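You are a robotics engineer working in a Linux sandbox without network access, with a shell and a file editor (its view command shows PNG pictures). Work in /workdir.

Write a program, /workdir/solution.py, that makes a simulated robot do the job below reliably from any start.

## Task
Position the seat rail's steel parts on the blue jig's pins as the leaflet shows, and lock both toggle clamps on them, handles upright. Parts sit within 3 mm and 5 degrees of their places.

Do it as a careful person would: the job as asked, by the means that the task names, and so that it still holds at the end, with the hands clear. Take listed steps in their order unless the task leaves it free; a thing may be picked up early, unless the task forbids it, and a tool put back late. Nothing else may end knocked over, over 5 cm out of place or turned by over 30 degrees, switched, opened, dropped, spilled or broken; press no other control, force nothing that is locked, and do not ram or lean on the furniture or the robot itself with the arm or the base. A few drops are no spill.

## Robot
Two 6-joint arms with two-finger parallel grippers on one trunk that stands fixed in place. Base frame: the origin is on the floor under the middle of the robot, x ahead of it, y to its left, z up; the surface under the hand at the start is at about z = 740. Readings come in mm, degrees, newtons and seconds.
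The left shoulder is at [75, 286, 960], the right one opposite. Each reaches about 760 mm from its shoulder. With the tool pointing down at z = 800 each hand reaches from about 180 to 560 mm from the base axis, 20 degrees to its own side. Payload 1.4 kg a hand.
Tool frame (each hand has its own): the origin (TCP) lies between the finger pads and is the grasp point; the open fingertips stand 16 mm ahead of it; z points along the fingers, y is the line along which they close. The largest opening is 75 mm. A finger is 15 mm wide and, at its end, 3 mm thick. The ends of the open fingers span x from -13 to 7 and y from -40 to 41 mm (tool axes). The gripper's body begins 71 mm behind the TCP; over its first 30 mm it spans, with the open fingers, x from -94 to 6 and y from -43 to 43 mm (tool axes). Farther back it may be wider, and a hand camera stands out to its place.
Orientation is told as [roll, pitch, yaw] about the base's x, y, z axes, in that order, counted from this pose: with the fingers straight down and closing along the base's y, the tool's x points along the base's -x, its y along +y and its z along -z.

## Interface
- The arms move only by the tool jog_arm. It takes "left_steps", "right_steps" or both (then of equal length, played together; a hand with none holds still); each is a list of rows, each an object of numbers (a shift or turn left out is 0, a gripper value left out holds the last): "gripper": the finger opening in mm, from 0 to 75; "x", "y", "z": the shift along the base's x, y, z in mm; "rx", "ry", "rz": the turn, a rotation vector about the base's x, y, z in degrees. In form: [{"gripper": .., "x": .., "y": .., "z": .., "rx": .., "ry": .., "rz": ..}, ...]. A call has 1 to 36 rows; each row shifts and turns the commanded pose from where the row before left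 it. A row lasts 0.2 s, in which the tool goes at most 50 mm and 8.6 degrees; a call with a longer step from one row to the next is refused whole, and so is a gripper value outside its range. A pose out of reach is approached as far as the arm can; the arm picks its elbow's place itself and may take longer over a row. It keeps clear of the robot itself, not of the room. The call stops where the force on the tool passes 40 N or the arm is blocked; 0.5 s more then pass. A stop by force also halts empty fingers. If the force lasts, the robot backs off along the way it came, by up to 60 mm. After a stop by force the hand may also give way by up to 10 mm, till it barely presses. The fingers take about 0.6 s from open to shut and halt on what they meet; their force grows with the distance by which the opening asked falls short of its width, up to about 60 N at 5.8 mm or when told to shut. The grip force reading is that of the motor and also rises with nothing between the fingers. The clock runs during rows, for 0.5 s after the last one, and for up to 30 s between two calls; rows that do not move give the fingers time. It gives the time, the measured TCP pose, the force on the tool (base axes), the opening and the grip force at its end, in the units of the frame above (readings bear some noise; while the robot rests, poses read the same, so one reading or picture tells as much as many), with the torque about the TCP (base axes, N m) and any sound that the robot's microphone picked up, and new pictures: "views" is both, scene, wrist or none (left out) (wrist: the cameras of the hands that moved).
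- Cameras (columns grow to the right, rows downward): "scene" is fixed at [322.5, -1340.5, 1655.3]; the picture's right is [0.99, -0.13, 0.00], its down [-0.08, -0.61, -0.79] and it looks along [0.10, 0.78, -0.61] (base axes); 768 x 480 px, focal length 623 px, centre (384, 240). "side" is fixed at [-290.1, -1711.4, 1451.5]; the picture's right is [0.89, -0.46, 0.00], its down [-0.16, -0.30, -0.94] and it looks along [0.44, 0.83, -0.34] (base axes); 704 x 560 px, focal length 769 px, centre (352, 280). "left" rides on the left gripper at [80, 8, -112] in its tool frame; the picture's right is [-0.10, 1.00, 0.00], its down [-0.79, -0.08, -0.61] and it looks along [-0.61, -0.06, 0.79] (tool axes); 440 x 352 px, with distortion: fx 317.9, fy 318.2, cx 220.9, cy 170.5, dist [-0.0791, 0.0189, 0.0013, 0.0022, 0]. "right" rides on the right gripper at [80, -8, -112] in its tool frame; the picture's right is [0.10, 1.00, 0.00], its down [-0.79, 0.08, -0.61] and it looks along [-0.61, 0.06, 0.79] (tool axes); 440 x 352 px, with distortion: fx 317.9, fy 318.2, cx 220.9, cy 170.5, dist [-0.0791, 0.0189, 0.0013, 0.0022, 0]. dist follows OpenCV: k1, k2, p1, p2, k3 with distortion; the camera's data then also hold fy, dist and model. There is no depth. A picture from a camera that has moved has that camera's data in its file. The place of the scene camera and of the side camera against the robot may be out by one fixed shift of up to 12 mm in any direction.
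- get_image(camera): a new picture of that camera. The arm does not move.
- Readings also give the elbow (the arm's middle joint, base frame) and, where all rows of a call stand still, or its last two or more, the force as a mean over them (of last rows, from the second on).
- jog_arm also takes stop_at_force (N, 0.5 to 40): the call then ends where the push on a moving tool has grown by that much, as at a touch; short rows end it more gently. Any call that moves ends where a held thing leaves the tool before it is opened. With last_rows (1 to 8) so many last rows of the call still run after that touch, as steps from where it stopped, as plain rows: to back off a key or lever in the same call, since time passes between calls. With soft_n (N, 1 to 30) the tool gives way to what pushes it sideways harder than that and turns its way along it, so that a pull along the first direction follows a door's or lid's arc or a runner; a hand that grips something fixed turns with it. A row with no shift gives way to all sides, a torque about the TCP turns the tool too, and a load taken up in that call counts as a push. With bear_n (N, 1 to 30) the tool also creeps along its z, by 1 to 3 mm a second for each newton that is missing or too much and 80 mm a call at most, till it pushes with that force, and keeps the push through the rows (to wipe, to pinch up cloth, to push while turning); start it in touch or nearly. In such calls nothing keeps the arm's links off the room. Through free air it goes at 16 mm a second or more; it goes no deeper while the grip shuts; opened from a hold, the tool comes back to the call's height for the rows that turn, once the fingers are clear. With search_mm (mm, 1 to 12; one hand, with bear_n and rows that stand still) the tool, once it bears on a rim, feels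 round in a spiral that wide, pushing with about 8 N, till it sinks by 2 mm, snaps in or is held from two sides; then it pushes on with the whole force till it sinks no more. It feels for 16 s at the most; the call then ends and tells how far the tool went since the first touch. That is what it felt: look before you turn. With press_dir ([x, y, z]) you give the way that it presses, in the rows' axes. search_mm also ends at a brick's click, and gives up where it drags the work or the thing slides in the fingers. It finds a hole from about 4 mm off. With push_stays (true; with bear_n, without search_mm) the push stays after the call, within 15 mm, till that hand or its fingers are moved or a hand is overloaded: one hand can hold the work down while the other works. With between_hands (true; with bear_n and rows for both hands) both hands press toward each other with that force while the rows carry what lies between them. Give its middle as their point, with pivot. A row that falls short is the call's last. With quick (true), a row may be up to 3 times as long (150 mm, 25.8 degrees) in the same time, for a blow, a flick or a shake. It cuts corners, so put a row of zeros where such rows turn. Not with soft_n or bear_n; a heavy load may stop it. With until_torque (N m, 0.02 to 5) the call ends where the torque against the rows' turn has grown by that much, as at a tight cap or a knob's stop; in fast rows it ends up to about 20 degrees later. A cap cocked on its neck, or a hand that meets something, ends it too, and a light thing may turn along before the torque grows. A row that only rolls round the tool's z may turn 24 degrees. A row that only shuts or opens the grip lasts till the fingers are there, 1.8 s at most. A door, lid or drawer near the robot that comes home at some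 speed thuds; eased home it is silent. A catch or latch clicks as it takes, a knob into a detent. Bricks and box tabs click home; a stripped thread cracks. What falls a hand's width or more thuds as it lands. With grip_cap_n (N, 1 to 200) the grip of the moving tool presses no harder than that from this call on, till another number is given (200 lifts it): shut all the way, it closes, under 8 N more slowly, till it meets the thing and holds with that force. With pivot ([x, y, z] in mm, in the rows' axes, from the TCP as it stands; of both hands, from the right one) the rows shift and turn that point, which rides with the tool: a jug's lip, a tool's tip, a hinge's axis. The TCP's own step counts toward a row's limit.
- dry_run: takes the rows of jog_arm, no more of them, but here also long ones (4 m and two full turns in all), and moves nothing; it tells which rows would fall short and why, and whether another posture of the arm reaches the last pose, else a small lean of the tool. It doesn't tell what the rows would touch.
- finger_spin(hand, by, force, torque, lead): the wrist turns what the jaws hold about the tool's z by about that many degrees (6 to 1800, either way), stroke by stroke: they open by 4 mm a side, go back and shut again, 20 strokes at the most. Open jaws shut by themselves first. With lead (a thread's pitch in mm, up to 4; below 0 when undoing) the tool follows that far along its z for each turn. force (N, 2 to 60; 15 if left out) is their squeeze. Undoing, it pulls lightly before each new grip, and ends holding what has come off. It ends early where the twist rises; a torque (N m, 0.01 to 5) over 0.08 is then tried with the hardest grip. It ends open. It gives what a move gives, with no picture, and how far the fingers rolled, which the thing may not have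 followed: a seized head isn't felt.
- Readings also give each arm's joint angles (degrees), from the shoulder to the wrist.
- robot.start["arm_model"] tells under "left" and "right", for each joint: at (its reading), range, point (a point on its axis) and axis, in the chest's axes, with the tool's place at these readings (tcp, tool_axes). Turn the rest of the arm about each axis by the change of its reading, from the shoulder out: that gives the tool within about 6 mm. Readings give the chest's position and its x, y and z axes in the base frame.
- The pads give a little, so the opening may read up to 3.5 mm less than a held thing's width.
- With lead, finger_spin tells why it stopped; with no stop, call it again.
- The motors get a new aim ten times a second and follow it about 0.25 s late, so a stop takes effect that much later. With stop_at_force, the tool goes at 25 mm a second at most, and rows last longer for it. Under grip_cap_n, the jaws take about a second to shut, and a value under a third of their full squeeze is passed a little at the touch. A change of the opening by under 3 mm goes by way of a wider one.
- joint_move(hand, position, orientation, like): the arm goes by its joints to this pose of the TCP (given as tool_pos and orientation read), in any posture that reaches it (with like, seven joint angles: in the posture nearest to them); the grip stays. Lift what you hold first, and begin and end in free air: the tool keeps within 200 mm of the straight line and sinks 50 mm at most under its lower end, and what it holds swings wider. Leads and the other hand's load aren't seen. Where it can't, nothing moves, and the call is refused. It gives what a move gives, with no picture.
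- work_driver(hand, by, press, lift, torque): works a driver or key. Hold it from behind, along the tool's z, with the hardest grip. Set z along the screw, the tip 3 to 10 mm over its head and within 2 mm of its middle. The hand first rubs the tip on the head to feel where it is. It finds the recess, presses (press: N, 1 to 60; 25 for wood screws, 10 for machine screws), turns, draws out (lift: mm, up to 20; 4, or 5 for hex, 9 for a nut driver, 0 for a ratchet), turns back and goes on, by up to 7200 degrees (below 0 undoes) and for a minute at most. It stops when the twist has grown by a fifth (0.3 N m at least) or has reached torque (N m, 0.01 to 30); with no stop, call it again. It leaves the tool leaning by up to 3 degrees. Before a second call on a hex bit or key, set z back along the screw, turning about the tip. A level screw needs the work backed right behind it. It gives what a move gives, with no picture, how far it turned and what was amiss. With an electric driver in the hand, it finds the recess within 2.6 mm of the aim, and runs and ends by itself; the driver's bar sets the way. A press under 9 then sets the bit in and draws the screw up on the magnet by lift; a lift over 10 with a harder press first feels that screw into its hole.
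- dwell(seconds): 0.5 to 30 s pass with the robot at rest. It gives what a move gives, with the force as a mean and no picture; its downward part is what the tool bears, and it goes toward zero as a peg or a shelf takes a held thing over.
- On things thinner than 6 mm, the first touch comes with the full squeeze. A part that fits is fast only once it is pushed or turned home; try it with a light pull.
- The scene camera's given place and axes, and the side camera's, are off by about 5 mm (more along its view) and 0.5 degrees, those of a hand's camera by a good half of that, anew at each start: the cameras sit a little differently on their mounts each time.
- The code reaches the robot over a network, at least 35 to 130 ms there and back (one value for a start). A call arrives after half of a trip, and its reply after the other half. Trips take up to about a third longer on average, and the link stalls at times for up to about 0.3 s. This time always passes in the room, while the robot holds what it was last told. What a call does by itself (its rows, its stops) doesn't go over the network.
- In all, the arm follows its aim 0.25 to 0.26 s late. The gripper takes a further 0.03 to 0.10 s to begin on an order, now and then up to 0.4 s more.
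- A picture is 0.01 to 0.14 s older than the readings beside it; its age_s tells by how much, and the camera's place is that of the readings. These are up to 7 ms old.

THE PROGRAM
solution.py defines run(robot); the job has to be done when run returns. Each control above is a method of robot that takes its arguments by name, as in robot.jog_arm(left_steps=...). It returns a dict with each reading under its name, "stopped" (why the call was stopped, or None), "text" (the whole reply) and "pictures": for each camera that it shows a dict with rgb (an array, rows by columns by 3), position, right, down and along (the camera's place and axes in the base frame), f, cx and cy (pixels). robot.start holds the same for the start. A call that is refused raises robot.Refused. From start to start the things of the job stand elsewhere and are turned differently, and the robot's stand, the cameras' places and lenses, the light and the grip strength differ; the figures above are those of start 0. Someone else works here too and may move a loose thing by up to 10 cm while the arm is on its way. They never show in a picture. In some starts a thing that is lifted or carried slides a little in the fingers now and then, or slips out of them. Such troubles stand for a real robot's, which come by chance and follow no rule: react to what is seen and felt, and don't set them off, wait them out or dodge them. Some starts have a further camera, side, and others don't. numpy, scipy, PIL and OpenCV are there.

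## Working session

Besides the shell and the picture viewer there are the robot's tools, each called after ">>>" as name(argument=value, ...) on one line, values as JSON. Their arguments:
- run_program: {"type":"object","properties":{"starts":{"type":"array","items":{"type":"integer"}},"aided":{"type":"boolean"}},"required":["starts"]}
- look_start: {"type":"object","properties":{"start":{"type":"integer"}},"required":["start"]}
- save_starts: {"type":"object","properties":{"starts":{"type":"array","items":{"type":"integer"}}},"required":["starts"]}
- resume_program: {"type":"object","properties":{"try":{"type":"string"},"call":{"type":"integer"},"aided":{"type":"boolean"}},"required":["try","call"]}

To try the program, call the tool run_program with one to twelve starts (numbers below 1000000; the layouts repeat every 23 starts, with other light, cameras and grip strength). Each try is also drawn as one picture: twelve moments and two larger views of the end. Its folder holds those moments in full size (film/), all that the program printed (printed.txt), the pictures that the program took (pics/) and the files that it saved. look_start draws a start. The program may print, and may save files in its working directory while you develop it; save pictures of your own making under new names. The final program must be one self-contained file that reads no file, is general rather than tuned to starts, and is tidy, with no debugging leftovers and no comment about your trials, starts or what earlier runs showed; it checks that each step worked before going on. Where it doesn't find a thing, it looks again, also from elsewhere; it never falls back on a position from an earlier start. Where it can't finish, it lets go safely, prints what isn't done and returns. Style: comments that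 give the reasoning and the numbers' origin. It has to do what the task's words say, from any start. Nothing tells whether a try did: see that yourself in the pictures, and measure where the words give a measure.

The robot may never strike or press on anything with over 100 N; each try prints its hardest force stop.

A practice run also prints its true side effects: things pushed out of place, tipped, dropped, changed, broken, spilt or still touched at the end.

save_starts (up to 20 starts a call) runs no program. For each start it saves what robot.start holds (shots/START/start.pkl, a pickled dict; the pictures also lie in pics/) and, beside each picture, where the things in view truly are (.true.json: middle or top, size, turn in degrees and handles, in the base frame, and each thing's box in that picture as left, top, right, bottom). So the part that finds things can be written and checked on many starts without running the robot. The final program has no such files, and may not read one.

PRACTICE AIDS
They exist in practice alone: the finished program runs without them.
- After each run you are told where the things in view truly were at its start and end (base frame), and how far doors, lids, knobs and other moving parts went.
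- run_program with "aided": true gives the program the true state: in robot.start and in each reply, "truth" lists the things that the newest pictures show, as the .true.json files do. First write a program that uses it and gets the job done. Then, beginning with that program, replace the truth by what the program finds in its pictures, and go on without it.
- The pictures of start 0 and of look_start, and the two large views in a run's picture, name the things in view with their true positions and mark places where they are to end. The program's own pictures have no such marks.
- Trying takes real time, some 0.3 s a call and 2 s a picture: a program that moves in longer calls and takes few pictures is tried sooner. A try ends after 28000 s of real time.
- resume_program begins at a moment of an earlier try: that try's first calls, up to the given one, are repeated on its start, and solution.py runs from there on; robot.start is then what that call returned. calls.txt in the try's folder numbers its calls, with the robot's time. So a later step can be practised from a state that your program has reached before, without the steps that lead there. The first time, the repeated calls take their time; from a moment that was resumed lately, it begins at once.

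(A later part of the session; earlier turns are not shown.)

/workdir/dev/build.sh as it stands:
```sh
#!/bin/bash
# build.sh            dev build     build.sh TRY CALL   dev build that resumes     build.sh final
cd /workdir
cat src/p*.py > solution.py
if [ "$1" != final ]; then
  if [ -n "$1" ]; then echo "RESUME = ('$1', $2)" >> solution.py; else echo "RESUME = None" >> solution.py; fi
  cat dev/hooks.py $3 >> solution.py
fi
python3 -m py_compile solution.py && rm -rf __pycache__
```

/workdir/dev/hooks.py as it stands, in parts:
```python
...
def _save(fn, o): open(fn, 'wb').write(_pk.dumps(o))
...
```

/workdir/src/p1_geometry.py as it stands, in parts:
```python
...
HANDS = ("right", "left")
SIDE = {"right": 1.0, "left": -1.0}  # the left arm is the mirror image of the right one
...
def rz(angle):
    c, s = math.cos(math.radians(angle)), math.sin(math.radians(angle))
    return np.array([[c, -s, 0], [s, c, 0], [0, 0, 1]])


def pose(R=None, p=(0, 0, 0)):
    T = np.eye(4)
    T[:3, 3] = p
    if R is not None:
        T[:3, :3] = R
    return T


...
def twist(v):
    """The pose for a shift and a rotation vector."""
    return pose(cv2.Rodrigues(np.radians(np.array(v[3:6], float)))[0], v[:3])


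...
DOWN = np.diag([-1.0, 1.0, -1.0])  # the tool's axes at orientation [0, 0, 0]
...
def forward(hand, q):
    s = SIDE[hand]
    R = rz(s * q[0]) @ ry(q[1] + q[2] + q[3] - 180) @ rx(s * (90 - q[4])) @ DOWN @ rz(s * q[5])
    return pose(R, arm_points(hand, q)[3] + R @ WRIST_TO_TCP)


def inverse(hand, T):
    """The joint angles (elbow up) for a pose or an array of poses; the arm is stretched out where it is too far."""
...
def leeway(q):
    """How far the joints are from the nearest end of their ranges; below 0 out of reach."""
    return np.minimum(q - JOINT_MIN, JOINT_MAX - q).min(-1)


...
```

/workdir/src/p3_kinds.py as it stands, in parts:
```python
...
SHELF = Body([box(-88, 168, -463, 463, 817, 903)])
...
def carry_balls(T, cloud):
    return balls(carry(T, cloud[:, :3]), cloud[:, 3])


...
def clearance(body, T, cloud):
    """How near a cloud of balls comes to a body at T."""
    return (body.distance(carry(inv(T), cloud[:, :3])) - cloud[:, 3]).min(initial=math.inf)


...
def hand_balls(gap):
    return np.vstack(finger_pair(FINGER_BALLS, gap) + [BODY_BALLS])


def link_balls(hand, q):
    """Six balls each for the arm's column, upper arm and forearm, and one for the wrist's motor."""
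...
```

View /workdir/runs/035_start45/film.png

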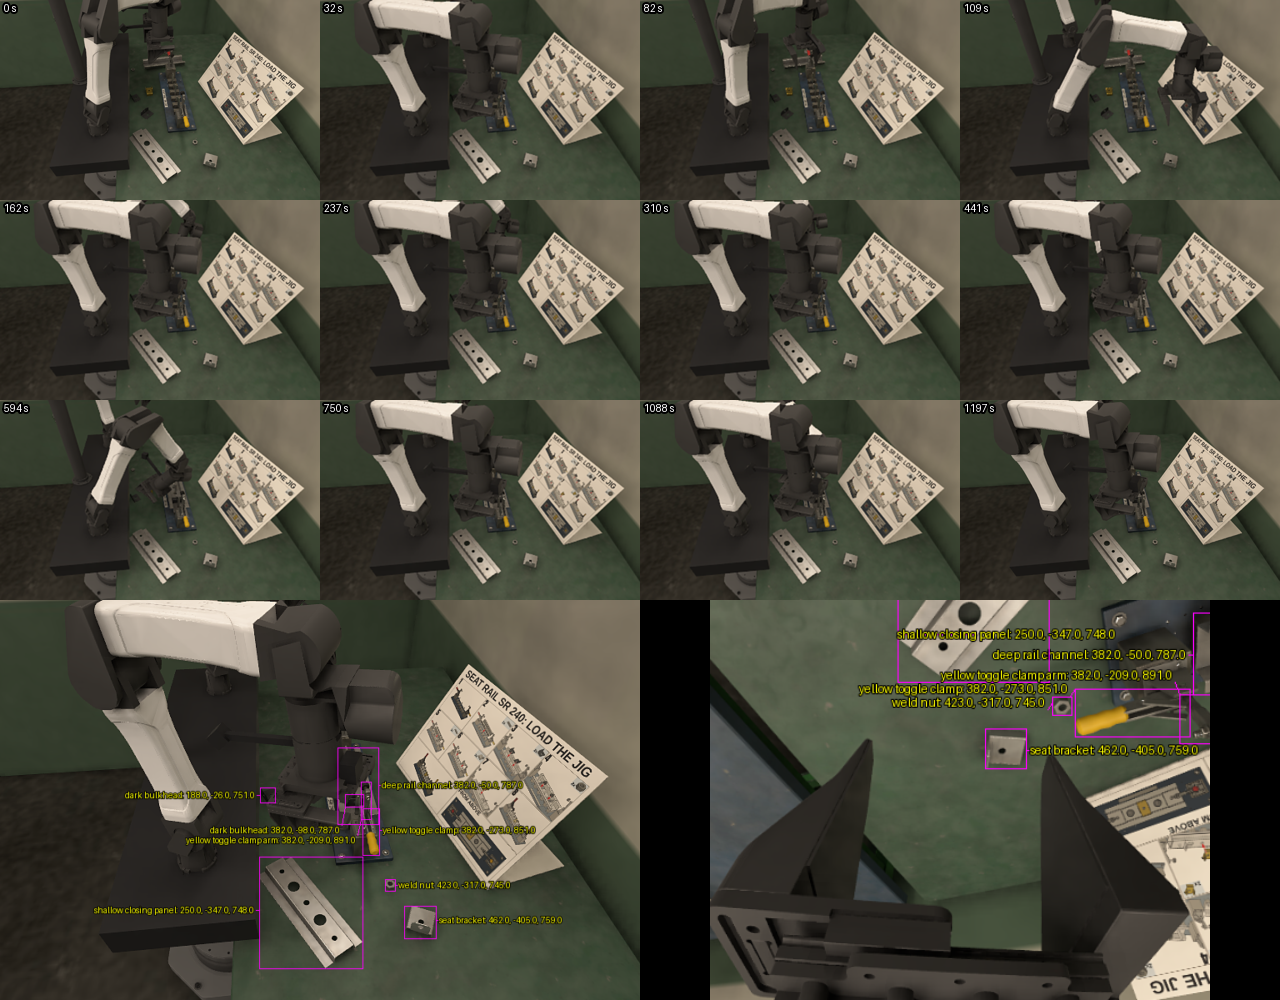

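```bash
cd /workdir; cat > tmp/x9.py <<'E'
def experiment(job, robot):
    rng=np.random.default_rng(int(abs(robot.start['right_tool_pos'][0])*10)); res=[]
    def rows(poses,gap):
        out=[]
        for A,B in itertools.pairwise(poses):
            v=np.r_[B[:3,3]-A[:3,3],np.degrees(cv2.Rodrigues(B[:3,:3]@A[:3,:3].T)[0].ravel())]
            out.append(dict(zip(('x','y','z','rx','ry','rz'),map(float,v)),gripper=float(gap)))
        return out
    while len(res)<450:
        hand=HANDS[rng.random()<0.3]; gap=rng.choice([16,16,33,60,75]); s=SIDE[hand]
        R=twist([0,0,0,*rng.normal(0,22,2),0])[:3,:3]@rz(rng.uniform(0,360))@DOWN
        y,z=s*rng.uniform(-450,60),rng.choice([rng.uniform(755,810),rng.uniform(755,900)])
        def clear(x):
            T=pose(R,(x,y,z)); q=inverse(hand,T)
            return min(clearance(SHELF,np.eye(4),carry_balls(T,hand_balls(gap))),clearance(SHELF,np.eye(4),link_balls(hand,q)[12:])),leeway(q)
        x=380
        while x>100 and clear(x)[0]>0: x-=2
        xs=x+45-2.5*np.arange(29)
        if x<=100 or x>370 or min(clear(v)[1] for v in xs[::4])<0: continue
        q0=job.arms[hand].q; q1=inverse(hand,pose(R,(xs[0]+40,y,z)))
        if leeway(q1)<0: continue
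        mid=q1.copy(); mid[1:5]=(15,70,70,90)
        path=[forward(hand,q) for q in (q0,(q0+mid)/2,mid,(2*mid+q1)/3,(mid+2*q1)/3,q1)]+[pose(R,(v,y,z)) for v in xs]
        try: rep=robot.dry_run(**{hand+'_steps':rows(path,gap)})
        except robot.Refused as e: print(e); continue
        res.append(dict(hand=hand,gap=gap,R=R,y=y,z=z,xs=xs,x=x,text=rep['text']))
        if len(res)<3: print(rep['text'][:900])
        _save('res.pkl',res)
E
dev/build.sh "" "" tmp/x9.py;  dev/lg 035_start10 280 300 'nudge|look_at|survey'; dev/lg 035_start42 292 312 'nudge|look_at|survey'
```

```text
[280] look right: jig q0.72 sh0.2 s1; seat q0.70 sh1.0 s5 e[1.2 4.6 -0.1] 1d tilt0/0
[280] seated True seat bracket [0 0 0 0 0 0.]
[280] next_move [612.5 -10.5 739.8] -> 4.6 seat bracket left grip(w1.6 pitch50) jig[0 90 64.]@0
[280] pick seat bracket left grip(w1.6 pitch50)
[281] travel right [239.6 -376.5 1046.4] q[-25 -9 98 86 90 0.] off[0.1 -0.6 -0 0.1 0.1 0.3] legs[24]
[282] travel left [535.7 76 818 ] q[21 38 103 -10 67 -18.] off[0.1 -0 0.2 0.6 0.5 -0.2] legs[47]
[283] look left: jig q0.66 sh0.1 s1; seat q0.75 sh1.0 s5 e[-1.8 4.8 0.3] -0d tilt0/0
[284] travel left [588.2 -13.6 810.1] q[28 55 74 -1 73 -12.] off[-0.1 -0.2 0.1 0.3 0.3 0 ] legs[28]
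[285] look left: 
[287] settle tol (2.0, 3.5) miss [0.8 0.5] 
[288] slide miss [1.3 -1.1 -0.9 0.1 0.2 0 ] F[-0.2 0.1 -0.4]
[290] settle tol (2.0, 2.3) miss [0.1 0.8] 
[291] grip 0 cap 200 -> 1.1 49.7N
[292] slide miss [0.5 0.6 0.9 0.1 0.1 -0.1] F[3.4 -1.7 -0.7]
[293] look left: seat * q0.68 sh0.8 s3 e[-0.2 5 -0.8] -0d tilt1/0
[293] put seat bracket left jig[0 90 64.]@0
[294] !! stopped in row 12 (left hand): the held thing left the tool; the commanded pose is now the measured one | left joints allow a turn about the tool's z of: [100.0,
[295] travel SETBACK stopped in row 12 (left hand): the held thing left the tool; the commanded pose is now the measured one
[295] put SETBACK stopped in row 12 (left hand): the held thing left the tool; the commanded pose is now the measured one
[295] back_off
[296] travel left [536.6 106.1 932.4] q[22 52 39 68 84 -10.] off[0 0 -0.2 -0.3 -0.3 0.1] legs[54]
[297] look left: jig q0.72 sh0.1 s6; seat q0.80 sh1.0 s0 e[0.7 5.5 0.6] -0d tilt0/0
[298] travel left [479.3 -7.1 925.5] q[38 52 41 66 99 30.] off[-0.1 0.1 0.6 -0.2 -0.3 0 ] legs[24]
[299] look left: jig q0.69 sh0.0 s0
[299] next_move [621.5 -10.2 740 ] -> 7.3 seat bracket right grip(w33.4 pitch30) jig[0 90 64.]@0
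[299] pick seat bracket right grip(w33.4 pitch30)
[300] travel left [235.7 385.3 1045.5] q[-25 -9 98 86 90 0.] off[0.2 -0.4 0.2 -0 -0.1 -0 ] legs[25]
[292] travel right [430.5 -234 916.6] q[11 13 104 40 94 7.] off[0.1 -0.3 0.3 -0 0 0.2] legs[8, 15]
[293] look right: jig q0.70 sh0.2 s0; seat q0.65 sh1.0 s5 e[0.1 4.8 -0.3] 1d tilt0/0
[293] seated True seat bracket [0 0 0 0 0 0.]
[293] next_move [573.6 -510.8 740 ] -> 13.8 seat bracket right grip(w33.4 pitch30) table[497.6 -495.7 740 ]@-11
[293] pick seat bracket right grip(w33.4 pitch30)
[294] travel right [494.3 -483.3 855.7] q[-24 30 98 19 89 -7.] off[0 -0.3 0.3 -0 -0 -0 ] legs[15, 15]
[295] look right: seat q0.65 sh1.0 s6 e[-1.9 4.5 0.6] -0d tilt0/0
[296] travel right [585.5 -517.6 809.7] q[-23 54 66 26 89 -6.] off[-0.1 -0.1 0.1 -0.2 -0.2 0 ] legs[28]
[297] look right: 
[299] settle tol (2.0, 3.5) miss [0.7 2.7] 
[300] slide miss [1.6 0.1 0.1 -0.2 0.1 0.1] F[-1.4 -0.2 0.4]
[302] settle tol (2.0, 2.3) miss [0.3 1.5] 
[303] grip 0 cap 200 -> 33.0 58.0N
[304] slide miss [0.6 0.2 0.6 -0.1 -0.1 -0 ] F[1.7 -0.6 -2 ]
[305] look right: seat * q0.61 sh0.9 s6 e[1.6 3 0.1] -0d tilt2/0
[305] put seat bracket right table[497.6 -495.7 740 ]@-11
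[307] !! stopped in row 3 (right hand): the held thing left the tool; the commanded pose is now the measured one | right joints allow a turn about the tool's z of: [120.0
[308] travel SETBACK stopped in row 3 (right hand): the held thing left the tool; the commanded pose is now the measured one
[308] put SETBACK stopped in row 3 (right hand): the held thing left the tool; the commanded pose is now the measured one
[308] back_off
[309] travel right [427.8 -441.5 904.9] q[-22 21 96 44 94 6.] off[0.1 -0.1 0.2 0.1 0.3 0.2] legs[26]
[310] look right: jig q0.53 sh0.1 s3; seat q0.68 sh1.0 s0 e[-1.6 6.1 0.6] 0d tilt0/0
[311] travel right [460.6 -483.7 924.5] q[-26 23 90 39 87 -11.] off[0.1 -0.1 -0.3 0.4 0.4 0.1] legs[38]
[312] look right: jig q0.63 sh0.0 s1
[312] next_move [603.1 -522.9 740 ] -> 17.6 seat bracket right grip(w33.4 pitch30) table[497.6 -495.7 740 ]@-11
[312] pick seat bracket right grip(w33.4 pitch30)
```

>>> run_program(starts=[45,22])

```text
start 45: the program ran to its end; ended at 89 s after 450 calls; force stops 0; side effects: none; picture: runs/036_start45/film.png
truly, at the start (base frame, mm): deep rail channel middle [362.0, 249.0, 753.0], turned 6.0 degrees; shallow closing panel middle [250.0, -347.0, 748.0], turned 119.0 degrees; dark bulkhead middle [240.0, -142.0, 751.0], turned 132.0 degrees; weld nut middle [179.0, 205.0, 745.0], turned -148.0 degrees; seat bracket middle [412.0, 383.0, 759.0], turned -26.0 degrees; dark bulkhead middle [188.0, -26.0, 751.0], turned -155.0 degrees; weld nut middle [423.0, -317.0, 745.0], turned 156.0 degrees; seat bracket middle [462.0, -405.0, 759.0], turned 65.0 degrees; belt bracket middle [258.0, 9.0, 757.0], turned 5.0 degrees; red toggle clamp arm middle [382.0, 109.0, 891.0], turned to 88.0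 degrees (shut -3.0, open 91.0); red toggle clamp middle [382.0, 173.0, 851.0], turned to 88.0 degrees (shut 0.0, open 88.0); yellow toggle clamp arm middle [382.0, -209.0, 891.0], turned to 88.0 degrees (shut -3.0, open 91.0); yellow toggle clamp middle [382.0, -273.0, 851.0], turned to 88.0 degrees (shut 0.0, open 88.0); leaflet middle [664.0, -121.0, 873.0], turned -78.0 degrees
truly, at the end (base frame, mm): deep rail channel middle [362.0, 249.0, 753.0], turned 6.0 degrees; shallow closing panel middle [250.0, -347.0, 748.0], turned 119.0 degrees; dark bulkhead middle [240.0, -142.0, 751.0], turned 132.0 degrees; weld nut middle [179.0, 205.0, 745.0], turned -148.0 degrees; seat bracket middle [412.0, 383.0, 759.0], turned -26.0 degrees; dark bulkhead middle [188.0, -26.0, 751.0], turned -155.0 degrees; weld nut middle [423.0, -317.0, 745.0], turned 156.0 degrees; seat bracket middle [462.0, -405.0, 759.0], turned 65.0 degrees; belt bracket middle [258.0, 9.0, 757.0], turned 5.0 degrees; red toggle clamp arm middle [382.0, 109.0, 891.0], turned to 88.0 degrees (shut -3.0, open 91.0); red toggle clamp middle [382.0, 173.0, 851.0], turned to 88.0 degrees (shut 0.0, open 88.0); yellow toggle clamp arm middle [382.0, -209.0, 891.0], turned to 88.0 degrees (shut -3.0, open 91.0); yellow toggle clamp middle [382.0, -273.0, 851.0], turned to 88.0 degrees (shut 0.0, open 88.0); leaflet middle [664.0, -121.0, 873.0], turned -78.0 degrees
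truly, parts that move: red toggle clamp arm turns from -3 (shut) to 91 (open) degrees: 88 at the start, 88 to 88 on the way, 88 at the end; red toggle clamp turns from 0 (shut) to 88 (open) degrees: 88 at the start, 88 to 88 on the way, 88 at the end; yellow toggle clamp arm turns from -3 (shut) to 91 (open) degrees: 88 at the start, 88 to 88 on the way, 88 at the end; yellow toggle clamp turns from 0 (shut) to 88 (open) degrees: 88 at the start, 88 to 88 on the way, 88 at the end
left hand would fall short: row 30, 31, 32, 33, 34 (row 30: the arm would meet the robot's body; short by 4.0 mm and 0.0 degrees; no clear posture reaches the last pose from here)
every row is in reach

start 22: the program ran to its end; ended at 122 s after 450 calls; force stops 0; side effects: none; picture: runs/036_start22/film.png
truly, at the start (base frame, mm): deep rail channel middle [362.0, 249.0, 753.0], turned 6.0 degrees; shallow closing panel middle [250.0, -347.0, 748.0], turned 119.0 degrees; dark bulkhead middle [240.0, -142.0, 751.0], turned 132.0 degrees; weld nut middle [179.0, 205.0, 745.0], turned -148.0 degrees; seat bracket middle [412.0, 383.0, 759.0], turned -26.0 degrees; dark bulkhead middle [188.0, -26.0, 751.0], turned -155.0 degrees; weld nut middle [423.0, -317.0, 745.0], turned 156.0 degrees; seat bracket middle [462.0, -405.0, 759.0], turned 65.0 degrees; belt bracket middle [258.0, 9.0, 757.0], turned 5.0 degrees; red toggle clamp arm middle [382.0, 109.0, 891.0], turned to 88.0 degrees (shut -3.0, open 91.0); red toggle clamp middle [382.0, 173.0, 851.0], turned to 88.0 degrees (shut 0.0, open 88.0); yellow toggle clamp arm middle [382.0, -209.0, 891.0], turned to 88.0 degrees (shut -3.0, open 91.0); yellow toggle clamp middle [382.0, -273.0, 851.0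], turned to 88.0 degrees (shut 0.0, open 88.0)
truly, at the end (base frame, mm): deep rail channel middle [362.0, 249.0, 753.0], turned 6.0 degrees; shallow closing panel middle [250.0, -347.0, 748.0], turned 119.0 degrees; dark bulkhead middle [240.0, -142.0, 751.0], turned 132.0 degrees; weld nut middle [179.0, 205.0, 745.0], turned -148.0 degrees; seat bracket middle [412.0, 383.0, 759.0], turned -26.0 degrees; dark bulkhead middle [188.0, -26.0, 751.0], turned -155.0 degrees; weld nut middle [423.0, -317.0, 745.0], turned 156.0 degrees; seat bracket middle [462.0, -405.0, 759.0], turned 65.0 degrees; belt bracket middle [258.0, 9.0, 757.0], turned 5.0 degrees; red toggle clamp arm middle [382.0, 109.0, 891.0], turned to 88.0 degrees (shut -3.0, open 91.0); red toggle clamp middle [382.0, 173.0, 851.0], turned to 88.0 degrees (shut 0.0, open 88.0); yellow toggle clamp arm middle [382.0, -209.0, 891.0], turned to 88.0 degrees (shut -3.0, open 91.0); yellow toggle clamp middle [382.0, -273.0, 851.0], turned to 88.0 degrees (shut 0.0, open 88.0)
truly, parts that move: red toggle clamp arm turns from -3 (shut) to 91 (open) degrees: 88 at the start, 88 to 88 on the way, 88 at the end; red toggle clamp turns from 0 (shut) to 88 (open) degrees: 88 at the start, 88 to 88 on the way, 88 at the end; yellow toggle clamp arm turns from -3 (shut) to 91 (open) degrees: 88 at the start, 88 to 88 on the way, 88 at the end; yellow toggle clamp turns from 0 (shut) to 88 (open) degrees: 88 at the start, 88 to 88 on the way, 88 at the end
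every row is in reach
right hand would fall short: row 33, 34 (row 33: the arm would meet the robot's body; short by 3.0 mm and 0.0 degrees; no clear posture reaches the last pose from here)
```

```bash
cd /workdir && ls && ls src dev tmp runs | head -200 && wc -l src/*
```

```text
dev
pics
runs
shots
solution.py
src
start0
tmp
dev:
base0.py
base1.py
build.sh
ed.py
env.py
fitdev.py
hooks.py
kin.py
lg
models.py
mont.py
ov.py
replay.py
vis.py
wraps.py

runs:
003_start20
004_start3
005_start3
006_start3
007_start3
008_start0
008_start1
008_start2
009_start0
009_start1
010_start0
010_start12
010_start13
010_start22
010_start5
010_start9
011_start1
011_start3
012_start0
012_start1
012_start2
012_start4
012_start5
012_start6
013_start21
014_start0
014_start2
014_start4
014_start5
015_start2
016_start2
017_start2
017_start25
017_start48
017_start71
018_start2
018_start25
019_start10
019_start11
019_start14
019_start15
019_start16
019_start17
019_start7
019_start8
020_start10
021_start10
022_start10
023_start15
024_start2
024_start25
025_start2
025_start25
026_start2
027_start10
027_start15
027_start18
027_start19
027_start26
027_start28
027_start7
027_start8
028_start26
029_start26
030_start26
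031_start26
032_start10
032_start11
032_start15
032_start19
032_start26
032_start7
033_start10
033_start19
033_start26
034_start10
034_start19
034_start26
034_start33
034_start42
034_start49
035_start10
035_start19
035_start26
035_start31
035_start40
035_start42
035_start44
035_start45
036_start22
036_start45

src:
p1_geometry.py
p2_shapes.py
p3_kinds.py
p4_vision.py
p5_belief.py
p6_arm.py
p7_room.py
p8_plan.py
p9_job.py

tmp:
a.py
a1.py
a2.py
a3.py
a4.py
a5.py
b.py
c.py
c2.py
cal.pkl
cal0.pkl
cal12.pkl
cal13.pkl
cal22.pkl
cal5.pkl
cal9.pkl
d.py
e.py
e1.py
e10.py
e11.py
e12.py
e2.py
e3.py
e4.py
e5.py
e6.py
e7.py
e8.py
e9.py
exp1.py
exp2.py
exp3.py
exp4.py
f.py
g.py
grip.pkl
h.py
h2.py
j.py
k.py
layouts.pkl
leaf.pkl
leaf.py
lens.pkl
log.pkl
m.jpg
m0.jpg
m1.jpg
m12.jpg
m2.jpg
m_channel.jpg
m_seat.jpg
o1
o1.txt
o2
o2.txt
ov.png
p.py
pl_a.txt
pl_b.txt
plan.py
q.py
r.py
r2.py
run_collect.py
s1.py
sc0.jpg
sc1.jpg
sc2.jpg
sc3.jpg
src_bak1
src_bak2
src_bak3
src_bak4
t1.py
t2.py
v1.py
   156 src/p1_geometry.py
   125 src/p2_shapes.py
   200 src/p3_kinds.py
   242 src/p4_vision.py
   143 src/p5_belief.py
   124 src/p6_arm.py
   222 src/p7_room.py
   407 src/p8_plan.py
   375 src/p9_job.py
  1994 total
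```

```bash
cd /workdir && cat src/p1* src/p2* src/p3*
```

```text
"""Load the seat rail's steel parts on the blue jig's pins and lock both toggle clamps.

The arms are soft and truly lie up to 6 degrees from where they are read, while a
hole has to meet its pin within 3 mm. So everything is done by sight:

* Wire models of the fingers, the jig and the parts are fitted to the edges in the
  pictures, and one Kalman filter turns these fits into the places of the things and
  the errors of the arms and cameras.
* For each part a grip is chosen that is within reach and clear both where the part
  lies and on its pins. Where there is none, the part is first set down elsewhere.
* Every step is checked in a new picture before the next one begins.

Units are mm and degrees; a pose is a 4 x 4 matrix.
"""
import contextlib
import functools
import itertools
import math
from typing import NamedTuple

import cv2
import numpy as np
from scipy.sparse.csgraph import dijkstra
from scipy.spatial import ConvexHull
from scipy.spatial.distance import cdist

TABLE_Z = 740.0  # from the robot's data sheet; the filter takes up the last millimetres
HANDS = ("right", "left")
SIDE = {"right": 1.0, "left": -1.0}  # the left arm is the mirror image of the right one
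RANDOM = np.random.default_rng(0)
UP = np.array([0.0, 0.0, 1.0])


# ---------------------------------------------------------------------------- poses

def rx(angle):
    c, s = math.cos(math.radians(angle)), math.sin(math.radians(angle))
    return np.array([[1, 0, 0], [0, c, -s], [0, s, c]])


def ry(angle):
    c, s = math.cos(math.radians(angle)), math.sin(math.radians(angle))
    return np.array([[c, 0, s], [0, 1, 0], [-s, 0, c]])


def rz(angle):
    c, s = math.cos(math.radians(angle)), math.sin(math.radians(angle))
    return np.array([[c, -s, 0], [s, c, 0], [0, 0, 1]])


def pose(R=None, p=(0, 0, 0)):
    T = np.eye(4)
    T[:3, 3] = p
    if R is not None:
        T[:3, :3] = R
    return T


def shift(x=0.0, y=0.0, z=0.0):
    return pose(None, (x, y, z))


def lying(x, y, yaw):
    """The pose of a thing that lies on the table."""
    return pose(rz(yaw), (x, y, TABLE_Z))


def inv(T):
    return pose(T[:3, :3].T, -T[:3, :3].T @ T[:3, 3])


def carry(T, points):
    return points @ T[:3, :3].T + T[:3, 3]


def twist(v):
    """The pose for a shift and a rotation vector."""
    return pose(cv2.Rodrigues(np.radians(np.array(v[3:6], float)))[0], v[:3])


def untwist(T):
    """The shift and the rotation vector of a pose that is turned by well under 180 degrees."""
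    axis = np.array([T[2, 1] - T[1, 2], T[0, 2] - T[2, 0], T[1, 0] - T[0, 1]]) / 2
    sine = np.linalg.norm(axis)
    angle = math.degrees(math.atan2(sine, (np.trace(T[:3, :3]) - 1) / 2))
    return np.concatenate([T[:3, 3], axis * (angle / sine if sine > 1e-12 else 0.0)])


def unit(v):
    return v / (np.linalg.norm(v, axis=-1, keepdims=True) + 1e-12)


def apart(A, B):
    return np.linalg.norm(A[:3, 3] - B[:3, 3])


# ------------------------------------------------------------------------ kinematics
# The link sizes and joint ranges are those of the robot's arm model, written in closed
# form: joint 1 swings the arm's plane, joints 2 to 4 bend in it, 5 and 6 tilt and roll.

DOWN = np.diag([-1.0, 1.0, -1.0])  # the tool's axes at orientation [0, 0, 0]
UPPER_ARM, FOREARM, FOREARM_BEND, WRIST = 264.0, 252.24, 13.76, 74.0
WRIST_TO_TCP = np.array([44.0, 0.0, 166.3])
# The ranges, less 3 degrees for the friction that a command has to overcome. The elbow
# is straight at 13.8 degrees, where a small step of the tool would need a large one of it.
JOINT_MIN = np.array([-120.0, -60.0, 27.0, -85.0, 15.0, -114.0])
JOINT_MAX = np.array([120.0, 115.0, 165.0, 85.0, 165.0, 114.0])


def arm_points(hand, q):
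    """Shoulder, elbow, end of the forearm and wrist centre."""
    angles = np.radians([90.0, q[1], q[1] + q[2] - FOREARM_BEND, q[1] + q[2] + q[3]])
    lengths = np.array([20.0, UPPER_ARM, FOREARM, WRIST])
    out, up = np.cumsum(lengths * np.sin(angles)), np.cumsum(lengths * np.cos(angles))
    swing = math.radians(SIDE[hand] * q[0])
    return np.array([60 + out * math.cos(swing), out * math.sin(swing) - 300 * SIDE[hand], 960 + up]).T


def forward(hand, q):
    s = SIDE[hand]
    R = rz(s * q[0]) @ ry(q[1] + q[2] + q[3] - 180) @ rx(s * (90 - q[4])) @ DOWN @ rz(s * q[5])
    return pose(R, arm_points(hand, q)[3] + R @ WRIST_TO_TCP)


def inverse(hand, T):
    """The joint angles (elbow up) for a pose or an array of poses; the arm is stretched out where it is too far."""
    s = SIDE[hand]
    x, y, z = (T[..., :3, 3] - T[..., :3, :3] @ WRIST_TO_TCP - (60, -300 * s, 960)).T
    span, (Rx, Ry, Rz) = np.hypot(x, y), (T[..., :3, :3] @ DOWN).T
    sideways = [(x * axis[1] - y * axis[0]) / span for axis in (Rx, Ry, Rz)]  # out of the arm's plane
    tilt, roll = np.arctan2(-sideways[2], np.hypot(*sideways[:2])), np.arctan2(*sideways[:2])
    bend = np.arctan2((x * Rz[0] + y * Rz[1]) / span, Rz[2]) + np.pi
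    out, up = span - 20 - WRIST * np.sin(bend), z - WRIST * np.cos(bend)
    fold = np.arccos(np.clip((out ** 2 + up ** 2 - UPPER_ARM ** 2 - FOREARM ** 2) / (2 * UPPER_ARM * FOREARM), -1, 1))
    shoulder = np.arctan2(out, up) - np.arctan2(FOREARM * np.sin(fold), UPPER_ARM + FOREARM * np.cos(fold))
    q = np.degrees([s * np.arctan2(y, x), shoulder, fold, bend - shoulder - fold, -s * tilt, -s * roll]).T
    return q + (0, 0, FOREARM_BEND, -FOREARM_BEND, 90, 0)


def levers(q):
    """Measures of how far out the arm's weight hangs from joints 2 to 5."""
    upper, fore, wrist, tilt = np.sin(np.radians([q[1], q[1] + q[2] - FOREARM_BEND, q[1] + q[2] + q[3], q[4] - 90]))
    return np.array([upper + 0.6 * fore + 0.2 * wrist, fore + 0.4 * wrist, wrist, tilt])


def leeway(q):
    """How far the joints are from the nearest end of their ranges; below 0 out of reach."""
    return np.minimum(q - JOINT_MIN, JOINT_MAX - q).min(-1)


def read_joints(reply, hand):
    """Joint angles from the tool's pose, which is read more finely than they are."""
    roll, pitch, yaw = reply[hand + "_orientation"]
    return inverse(hand, pose(rz(yaw) @ ry(pitch) @ rx(roll) @ DOWN, reply[hand + "_tool_pos"]))


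# ---------------------------------------------------------------------------- shapes

SHEET = 1.6  # thickness of the steel


def box(x0, x1, y0, y1, z0, z1):
    return np.array(list(itertools.product((x0, x1), (y0, y1), (z0, z1))), float)


def lathe(y, profile, sides=12):
    """An upright round body on the y axis, from (radius, height) pairs."""
    a = np.arange(sides) * 2 * np.pi / sides
    return np.vstack([np.c_[r * np.cos(a), y + r * np.sin(a), np.full(sides, z)] for r, z in profile])


def slab(half_x, outline):
    """A body that is a (y, z) outline drawn out along x."""
    return np.array([[x, y, z] for x in (-half_x, half_x) for y, z in outline], float)


def ear(y0, y1, half_x, z0, z1, cut):
    """An upright plate across the rail, with its top corners cut off."""
    outline = ((half_x, z0), (half_x, z1 - cut), (half_x - cut, z1))
    return np.array([[s * x, y, z] for y in (y0, y1) for s in (-1, 1) for x, z in outline], float)


def hat(y0, y1, web, foot, brim=None):
    """A sheet folded along y: a level web, two sloping walls and, with a brim, two flanges.

    web and foot are (outer half width, height of the underside) at the two ends of a wall.
    """
    (x0, z0), (x1, z1) = web, foot
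    ends = ((x0, z0 + SHEET), (x1, z1)) if z1 > z0 else ((x0, z0), (x1, z1 + (SHEET if brim else 0)))
    wall = np.array([[x - d, y, z] for x, z in ends for d in (0, SHEET) for y in (y0, y1)])
    flange = [box(x1 - SHEET, brim, y0, y1, z1, z1 + SHEET)] if brim else []
    return [box(-x0, x0, y0, y1, z0, z0 + SHEET)] + both_sides([wall] + flange)


def rim(centre, radius, normal=(0, 0, 1)):
    """The outline of a hole, in a face that looks along z or y."""
    a = np.arange(17) * np.pi / 8
    second = np.cross(normal, (1, 0, 0))
    return centre + radius * (np.outer(np.cos(a), (1, 0, 0)) + np.outer(np.sin(a), second)), np.array(normal, float)


def both_ends(solids):
    return solids + [V * (1, -1, 1) for V in solids]


def both_sides(solids):
    return solids + [V * (-1, 1, 1) for V in solids]


class Body:
    """A union of convex solids, each given by its corners."""

    def __init__(self, solids):
        self.solids = solids
        self.hulls = [ConvexHull(V) for V in solids]
        faces = [h.equations[np.unique(h.equations.round(4), axis=0, return_index=True)[1]] for h in self.hulls]
        self.planes = np.vstack(faces).astype(np.float32)
        self.starts = np.cumsum([0] + [len(f) for f in faces[:-1]])
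        corners = np.vstack(solids)
        self.low, self.high = corners.min(0), corners.max(0)
        self.middle, self.radius = (self.low + self.high) / 2, np.linalg.norm(self.high - self.low) / 2

    def distance(self, points):
        """At most the distance of each point from the body; below 0 inside it."""
        heights = self.planes[:, :3] @ points.T.astype(np.float32) + self.planes[:, 3:]
        return np.min([h.max(0) for h in np.split(heights, self.starts[1:])], axis=0)

    def hides(self, eye, points):
        """Whether the body lies between the eye and each point."""
        rays = points - eye
        length = np.linalg.norm(rays, axis=1, keepdims=True)
        rate = (rays / length).astype(np.float32) @ self.planes[:, :3].T
        rate[np.abs(rate) < 1e-7] = 1e-7
        t = -(self.planes[:, :3] @ eye + self.planes[:, 3] + 0.05).astype(np.float32) / rate
        enter = np.maximum.reduceat(np.where(rate < 0, t, 0), self.starts, axis=1)
        leave = np.minimum.reduceat(np.where(rate > 0, t, 1e6), self.starts, axis=1)
        return ((enter < leave) & (enter < length - 0.6)).any(1)

    def skin(self, step):
        """Points on the surface, about one step apart."""
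        points = list(self.solids)
        for V, hull in zip(self.solids, self.hulls):
            for corners in V[hull.simplices]:
                n = int(np.linalg.norm(corners - np.roll(corners, 1, 0), axis=1).max() / step * 2) + 1
                weights = [(i, j, n - i - j) for i in range(n + 1) for j in range(n + 1 - i)]
                points.append(np.array(weights) @ corners / n)
        points = np.vstack(points)
        return points[np.unique(np.rint(points / step), axis=0, return_index=True)[1]]


class Wire:
    """Sample points along the edges that a body shows in a picture."""

    ROUND, SHARP, DRAWN = range(3)  # seen only as an outline; a fold; a hole or a mark

    def __init__(self, body, curves, step):
        edges = [(a, b, n, n, self.DRAWN) for V, n in curves for a, b in zip(V, V[1:])]
        for V, hull in zip(body.solids, body.hulls):
            normals = hull.equations[:, :3]
            for face, (corners, neighbours) in enumerate(zip(V[hull.simplices], hull.neighbors)):
                for k, other in enumerate(neighbours):
                    flatness = normals[face] @ normals[other]
                    if other > face and flatness < 0.999:
                        edges.append((corners[k - 1], corners[k - 2], normals[face], normals[other],
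                                      self.ROUND if flatness > 0.8 else self.SHARP))
        a, b, n1, n2, sort = map(np.array, zip(*edges))
        length = np.linalg.norm(b - a, axis=1)
        count = np.ceil(length / step).astype(int)
        k = np.repeat(np.arange(len(a)), count)
        along = np.concatenate([(np.arange(c) + 0.5) / c for c in count])
        points, ways = a[k] + along[:, None] * (b - a)[k], unit(b - a)[k]
        # Where two solids join flush, half or all of a small circle round the edge is metal.
        metal = sum(body.distance(points + 0.2 * (math.cos(t) * n1[k] + math.sin(t) * np.cross(ways, n1[k]))) < 0
                    for t in (np.arange(8) + 0.5) * np.pi / 4)
        real = (sort[k] != self.SHARP) | ((metal != 4) & (metal < 7))
        self.points, self.ways, self.n1, self.n2, self.sort, self.span = (
            v[real] for v in (points, ways, n1[k], n2[k], sort[k], (length / count)[k]))
        # A hole's outline is seen halfway through the sheet; whether it shows is tested on the face.
        self.probes = self.points + self.n1 * (self.sort == self.DRAWN)[:, None] * SHEET / 2


class Kind:
    """What is known of one sort of thing, in its own frame: y along the rail, z up from the table.

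    colour: which colour map marks it. symmetry: the turn that leaves it looking the same.
    holes: the lower mouths of the holes that have to meet the pins.
    """

    def __init__(self, name, solids, curves=(), colour="steel", symmetry=360, holes=(), pinches=(), step=2.0, marks=None, fringe=None):
        self.name, self.colour, self.pinches = name, colour, pinches
        self.turns = [pose(rz(angle)) for angle in range(0, 360, symmetry)]
        self.holes = np.array(holes, float)
        self.body = Body(solids)
        self.wire = Wire(self.body, curves, step)
        self.skin = self.body.skin(3 * step)
        volumes = [hull.volume for hull in self.body.hulls]
        self.weight = 7.7e-5 * sum(volumes)  # newtons, of steel
        self.centre = np.average([V.mean(0) for V in solids], axis=0, weights=volumes)
        # How far off (mm and degrees) it may be when it has only been noticed on the table, or nudged.
        # A long thing looks much the same when shifted along itself.
        size = (self.body.high - self.body.low)[:2]
        self.spread = np.r_[np.minimum(4 + size ** 2 / 2000, 30), 0.3, 0.1, 0.1, 1 + 270 / self.body.radius]
        # For the search: spots that show its colour, and spots of bare table round it.
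        self.marks = RANDOM.permutation(self.skin if marks is None else marks)[:60]
        (x0, y0, _), (x1, y1, _) = self.body.low - 2 - 2 * step, self.body.high + 2 + 2 * step
        corners = np.array([(x0, y0, 0), (x1, y0, 0), (x1, y1, 0), (x0, y1, 0)])
        self.fringe = np.vstack(np.linspace(corners, np.roll(corners, 1, 0), 10, endpoint=False)) if fringe is None else fringe


class Pinch(NamedTuple):
    """Where the fingertips can hold a part."""

    spot: tuple  # between the fingertips, at the height of their lower corners
    axis: float  # the turn of the closing axis from y
    width: float  # below 0, the jaws spread to hold
    skew: float  # the jaws may come this much askew and lean by half that; closing, they square the part to themselves
    cost: float = 0.0  # how much worse it is than the part's best pinch
    pitches: tuple = tuple(range(-30, 51, 10))  # of the hand, about the closing axis
    in_holes: bool = False
    sloping: bool = False  # on faces that wedge the part out of the jaws, so that only friction holds it


def through(x, y, z, radius):
    """A hole in an upright sheet whose middle is at y."""
    return [rim((x, y, z), radius, (0, s, 0)) for s in (-1, 1)]


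# All sizes below were measured by fitting these wire models to close pictures.
BLOCK_TOP, LONG_TIP, SHORT_TIP = 34.0, 90.0, 58.0
CHANNEL_DEPTH, PANEL_DEPTH, SKIRT = 24.2, 13.8, 11.2  # from underside to underside

JIG = Kind(
    "jig",
    [box(-61, 61, -204, 204, 0, 12.1)]
    + both_ends([box(-22.7, 22.7, y - 9, y + 9, 12.1, BLOCK_TOP) for y in (22, 67, 108)]
                + [box(-23.4, 23.4, 143.5, 193, 12.1, 73.5)])
    + [lathe(y, [(8.05, 12.1), (8.05, 29.2)]) for y in (-90, -45, 0, 45, 90)]
    + [lathe(y, [(r, 29.2), (r, 78), (1.5, LONG_TIP)]) for y, r in ((-90, 5), (0, 4), (90, 5))]
    + [lathe(y, [(5, 29.2), (5, 47.5), (1.5, SHORT_TIP)]) for y in (-45, 45)],
    [(np.array([[x, y, 12.3] for x, y in ((-58.4, -65.4), (-58.4, 65.4), (-44, 65.4), (-44, -65.4), (-58.4, -65.4))]),
      np.array([0, 0, 1.0]))]  # the label
    + [rim((x, y, 13.2), 6.8) for x in (-47.7, 47.7) for y in (-191.2, 191.2)],  # the bolts
    colour="blue", step=4.0, marks=[(x, y, 12) for x in (-54, -36, 36, 54) for y in range(-196, 197, 28)])

CHANNEL = Kind(
    "channel", hat(-120, 120, (26.45, 0), (28.9, CHANNEL_DEPTH), 42.1),
    [rim((0, y, SHEET / 2), r) for y, r in ((-90, 4.9), (-45, 6.75), (0, 6.75), (45, 6.75), (90, 4.9))],
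    symmetry=180, holes=[(0, -90, 0), (0, 90, 0)], step=3.0,
    # Too wide for the jaws: they spread against the inner walls instead.
    pinches=[Pinch((0, y, 9), 90, -43, 8) for y in (0, 22)])

PANEL = Kind(
    "panel", hat(-120, 120, (21.8, PANEL_DEPTH), (24.55, 0), 42),
    [rim((0, y, PANEL_DEPTH + SHEET / 2), r) for y, r in ((-90, 4.4), (-45, 11.3), (0, 4.9), (45, 11.3), (90, 4.4))],
    symmetry=180, holes=[(0, y, PANEL_DEPTH) for y in (-90, 90)], step=3.0,
    # Its only upright faces within the jaws' span are the rims of its two big holes. The tapering
    # fingers fit in there with both corners of their tips just under the sheet, best at 12 degrees.
    pinches=[Pinch((0, 0, 12 - 0.19 * pitch), 0, 71, 0, abs(pitch - 12) / 10, (pitch,), in_holes=True) for pitch in (0, 6, 12, 17)]
    + [Pinch((0, 0, 4.5), 90, 47, 8, 4, sloping=True)])

BULKHEAD = Kind(
    "bulkhead",
    [box(-24.3, 24.3, -15.9, 18.8, 0, SHEET), ear(18.8, 20.4, 24.3, 0, 22.4, 5.9)],
    [rim((0, 0, SHEET / 2), 5.4)] + through(0, 19.6, 12.8, 4.9),
    colour="dark", holes=[(0, 0, 0)],
    pinches=[Pinch((x, 19.6, 8), 0, SHEET, 45) for x in (-4, 0, 4)] + [Pinch((0, 18, 3.5), 90, 48.6, 5, 2)])

NUT = Kind(
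    "nut", [lathe(0, [(10.9, 0), (10.9, 9.6)], sides=6)], [rim((0, 0, 9.6), 4.85)],
    symmetry=60, holes=[(0, 0, 0)], pinches=[Pinch((0, 0, 2.5), 0, 19, 25)], step=1.5)

SEAT = Kind(
    "seat bracket", hat(-20, 29.5, (23.6, SKIRT), (26.1, 0)) + [ear(-21.6, -20, 16.7, 10.6, 39.2, 5.9)],
    [rim((0, 0, SKIRT + SHEET / 2), 4.6)] + through(0, -20.8, 29, 5.2),
    holes=[(0, 0, SKIRT)],
    pinches=[Pinch((0, -20.8, 19), 0, SHEET, 45), Pinch((0, -20.8, 17), 90, 33.4, 5, 2), Pinch((0, 2, 3), 90, 51, 15, 4, sloping=True)])

BELT = Kind(
    "belt bracket", hat(-14.9, 14.9, (23.5, SKIRT), (25.8, 0)) + both_ends([ear(14.9, 16.5, 12.5, 10.6, 34.8, 5.8)]),
    [rim((0, 0, SKIRT + SHEET / 2), 3.7)] + through(0, -15.7, 24.8, 4.4) + through(0, 15.7, 24.8, 4.4),
    colour="yellow", symmetry=180, holes=[(0, 0, SKIRT)],
    pinches=[Pinch((0, 0, 15), 0, 33, 20), Pinch((0, 15.7, 22), 0, SHEET, 45, 1), Pinch((0, 15.7, 16), 90, 25, 5, 2),
             Pinch((0, 0, 3), 90, 50, 15, 4, sloping=True)])


def on_board(spots):
    """Points of the leaflet from (across, up its face); it leans back by 29.6 degrees from its foot line."""
    return np.array([(0.494 * up, across, 0.869 * up) for across, up in spots])


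LEAFLET = Kind(
    "leaflet", [np.vstack([on_board(itertools.product((-213, 213), (0, 305))) + (d, 0, 0) for d in (0, 1.5)])],
    [(on_board([(-10, 19.5), (-193.4, 19.5), (-193.4, 74.3), (-10, 74.3), (-10, 19.5)]), np.array([-0.869, 0, 0.494]))],  # its dark plan view
    colour="white", step=7.0, marks=on_board(itertools.product(range(-200, 201, 50), (8, 100, 190, 295))),
    fringe=np.vstack([on_board(itertools.product((-230, 230), range(0, 200, 25))), [(-18, y, 0) for y in range(-210, 211, 30)]]))

# The leaflet's order, and each part's places as (pin, height, turn, the pin's tip): bulkheads
# with their walls outward, seat brackets with their lugs toward the middle.
PANEL_Z = BLOCK_TOP + CHANNEL_DEPTH + SHEET
BRACKET_Z = PANEL_Z + PANEL_DEPTH + SHEET - SKIRT
STEPS = [
    (CHANNEL, [(0, BLOCK_TOP, 0, LONG_TIP)]),
    (BULKHEAD, [(45, BLOCK_TOP + SHEET, 0, SHORT_TIP), (-45, BLOCK_TOP + SHEET, 180, SHORT_TIP)]),
    (NUT, [(45, BLOCK_TOP + 2 * SHEET, 0, SHORT_TIP), (-45, BLOCK_TOP + 2 * SHEET, 0, SHORT_TIP)]),
    (PANEL, [(0, PANEL_Z, 0, LONG_TIP)]),
    (SEAT, [(90, BRACKET_Z, 0, LONG_TIP), (-90, BRACKET_Z, 180, LONG_TIP)]),
    (BELT, [(0, BRACKET_Z, 0, LONG_TIP)]),
]

# A toggle clamp's moving parts when locked, about its axle: grip, lever, arm, spindle and pad.
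CLAMP = Kind(
    "clamp", [lathe(0, [(7.5, 53), (8.6, 96), (5, 98.5)]), box(-6.3, 6.3, -7, 7, 9, 53), box(-6.5, 6.5, -64.5, -14, -4.5, 4.5),
              lathe(-55, [(2.4, -22), (2.4, 15)]), lathe(-55, [(8.5, -30), (8.5, -22)])], step=2.5)
CLAMP_FOOT = Body([slab(12, [(-17, -35), (26, -35), (-9, 9), (15, 9)])])
CLAMP_AXLES = [pose(rz(turn)) @ shift(0, 165, 108) for turn in (0, 180)]
CLAMP_OPEN = 88.0  # from upright, outward
HANDLE, HANDLE_AT = 17.0, 80.0  # the grip's thickness, and its middle from the axle
PINCH = np.array([-3.0, 0.0, 6.0])  # the spot between the pads that holds it

# The robot's own shelf under its shoulders, with the 8 mm that the robot itself keeps from it.
SHELF = Body([box(-88, 168, -463, 463, 817, 903)])

# The gripper in the tool frame. A finger is a wedge: (z, back, front, thickness) from the tip up.
FINGER_LEVELS = [(16.2, -7.7, 6.7, 2.4), (-10, -32, 6, 7.5), (-48, -72, 5, 25), (-60, -88, 4.6, 26.5)]
FINGER = [np.array([[x, y, z] for z, back, front, thick in pair for x in (back, front) for y in (0, thick)])
          for pair in zip(FINGER_LEVELS, FINGER_LEVELS[1:])]
FINGERTIP, HALF_TIP = np.array([-0.5, 0.0, 16.2]), 7.2
PALM = Body([box(-94, 6, -43, 43, -84, -60), box(-94, -70, -18, 18, -114, -84)])


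def balls(points, radius):
    return np.c_[points, np.broadcast_to(radius, len(points))]


def carry_balls(T, cloud):
    return balls(carry(T, cloud[:, :3]), cloud[:, 3])


# For the clearance tests the hand is a cloud of balls (x, y, z, radius). The farther from the
# fingertips, the less exact is the model, and the more room the balls add to it.
FINGER_BALLS = np.vstack([balls(Body([V]).skin(step), room) for V, step, room in zip(FINGER, (5, 9, 20), (0, 1.5, 4))])
BODY_BALLS = np.vstack([balls(PALM.skin(15), 5), balls(np.linspace((-44, 0, -110), (-44, 0, -185), 4), 37),  # palm and motors
                        balls(np.linspace((0, 0, -122), (65, 0, -122), 6), 14), balls([(87, -8, -122), (87, 8, -122)], 23)])  # the camera on its stalk
ROUGH_BALLS = np.array([(-35, 0, -50, 90), (-44, 0, -160, 55), (20, 0, -122, 30), (80, 0, -122, 40)])  # a hand that is kept well away from


def camera_mount(hand):
    """The hand camera in the tool frame, from the robot's data sheet."""
    s = SIDE[hand]
    U, _, Vt = np.linalg.svd(np.c_[[0.1 * s, 1, 0], [-0.79, 0.08 * s, -0.61], [-0.61, 0.06 * s, 0.79]])
    return pose(U @ Vt, (80, -8 * s, -112))


MOUNT = {hand: camera_mount(hand) for hand in HANDS}


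def finger_pair(points, gap):
    """Points or balls of one finger, for both at this opening."""
    across = np.arange(points.shape[1]) == 1
    out = points + across * gap / 2
    return [out, np.where(across, -out, out)]


def clearance(body, T, cloud):
    """How near a cloud of balls comes to a body at T."""
    return (body.distance(carry(inv(T), cloud[:, :3])) - cloud[:, 3]).min(initial=math.inf)


@functools.lru_cache(maxsize=64)
def hand_balls(gap):
    return np.vstack(finger_pair(FINGER_BALLS, gap) + [BODY_BALLS])


def link_balls(hand, q):
    """Six balls each for the arm's column, upper arm and forearm, and one for the wrist's motor."""
    shoulder, elbow, end, wrist = arm_points(hand, q)
    links = (((60, -300 * SIDE[hand], 895), shoulder, 48), (shoulder, elbow, 40), (elbow, end, 42))
    motor = wrist + rz(SIDE[hand] * q[0]) @ ry(q[1] + q[2] + q[3]) @ (-60, 0, 0)
    return np.vstack([balls(np.linspace(a, b, 6), r) for a, b, r in links] + [np.append(motor, 45)])
```

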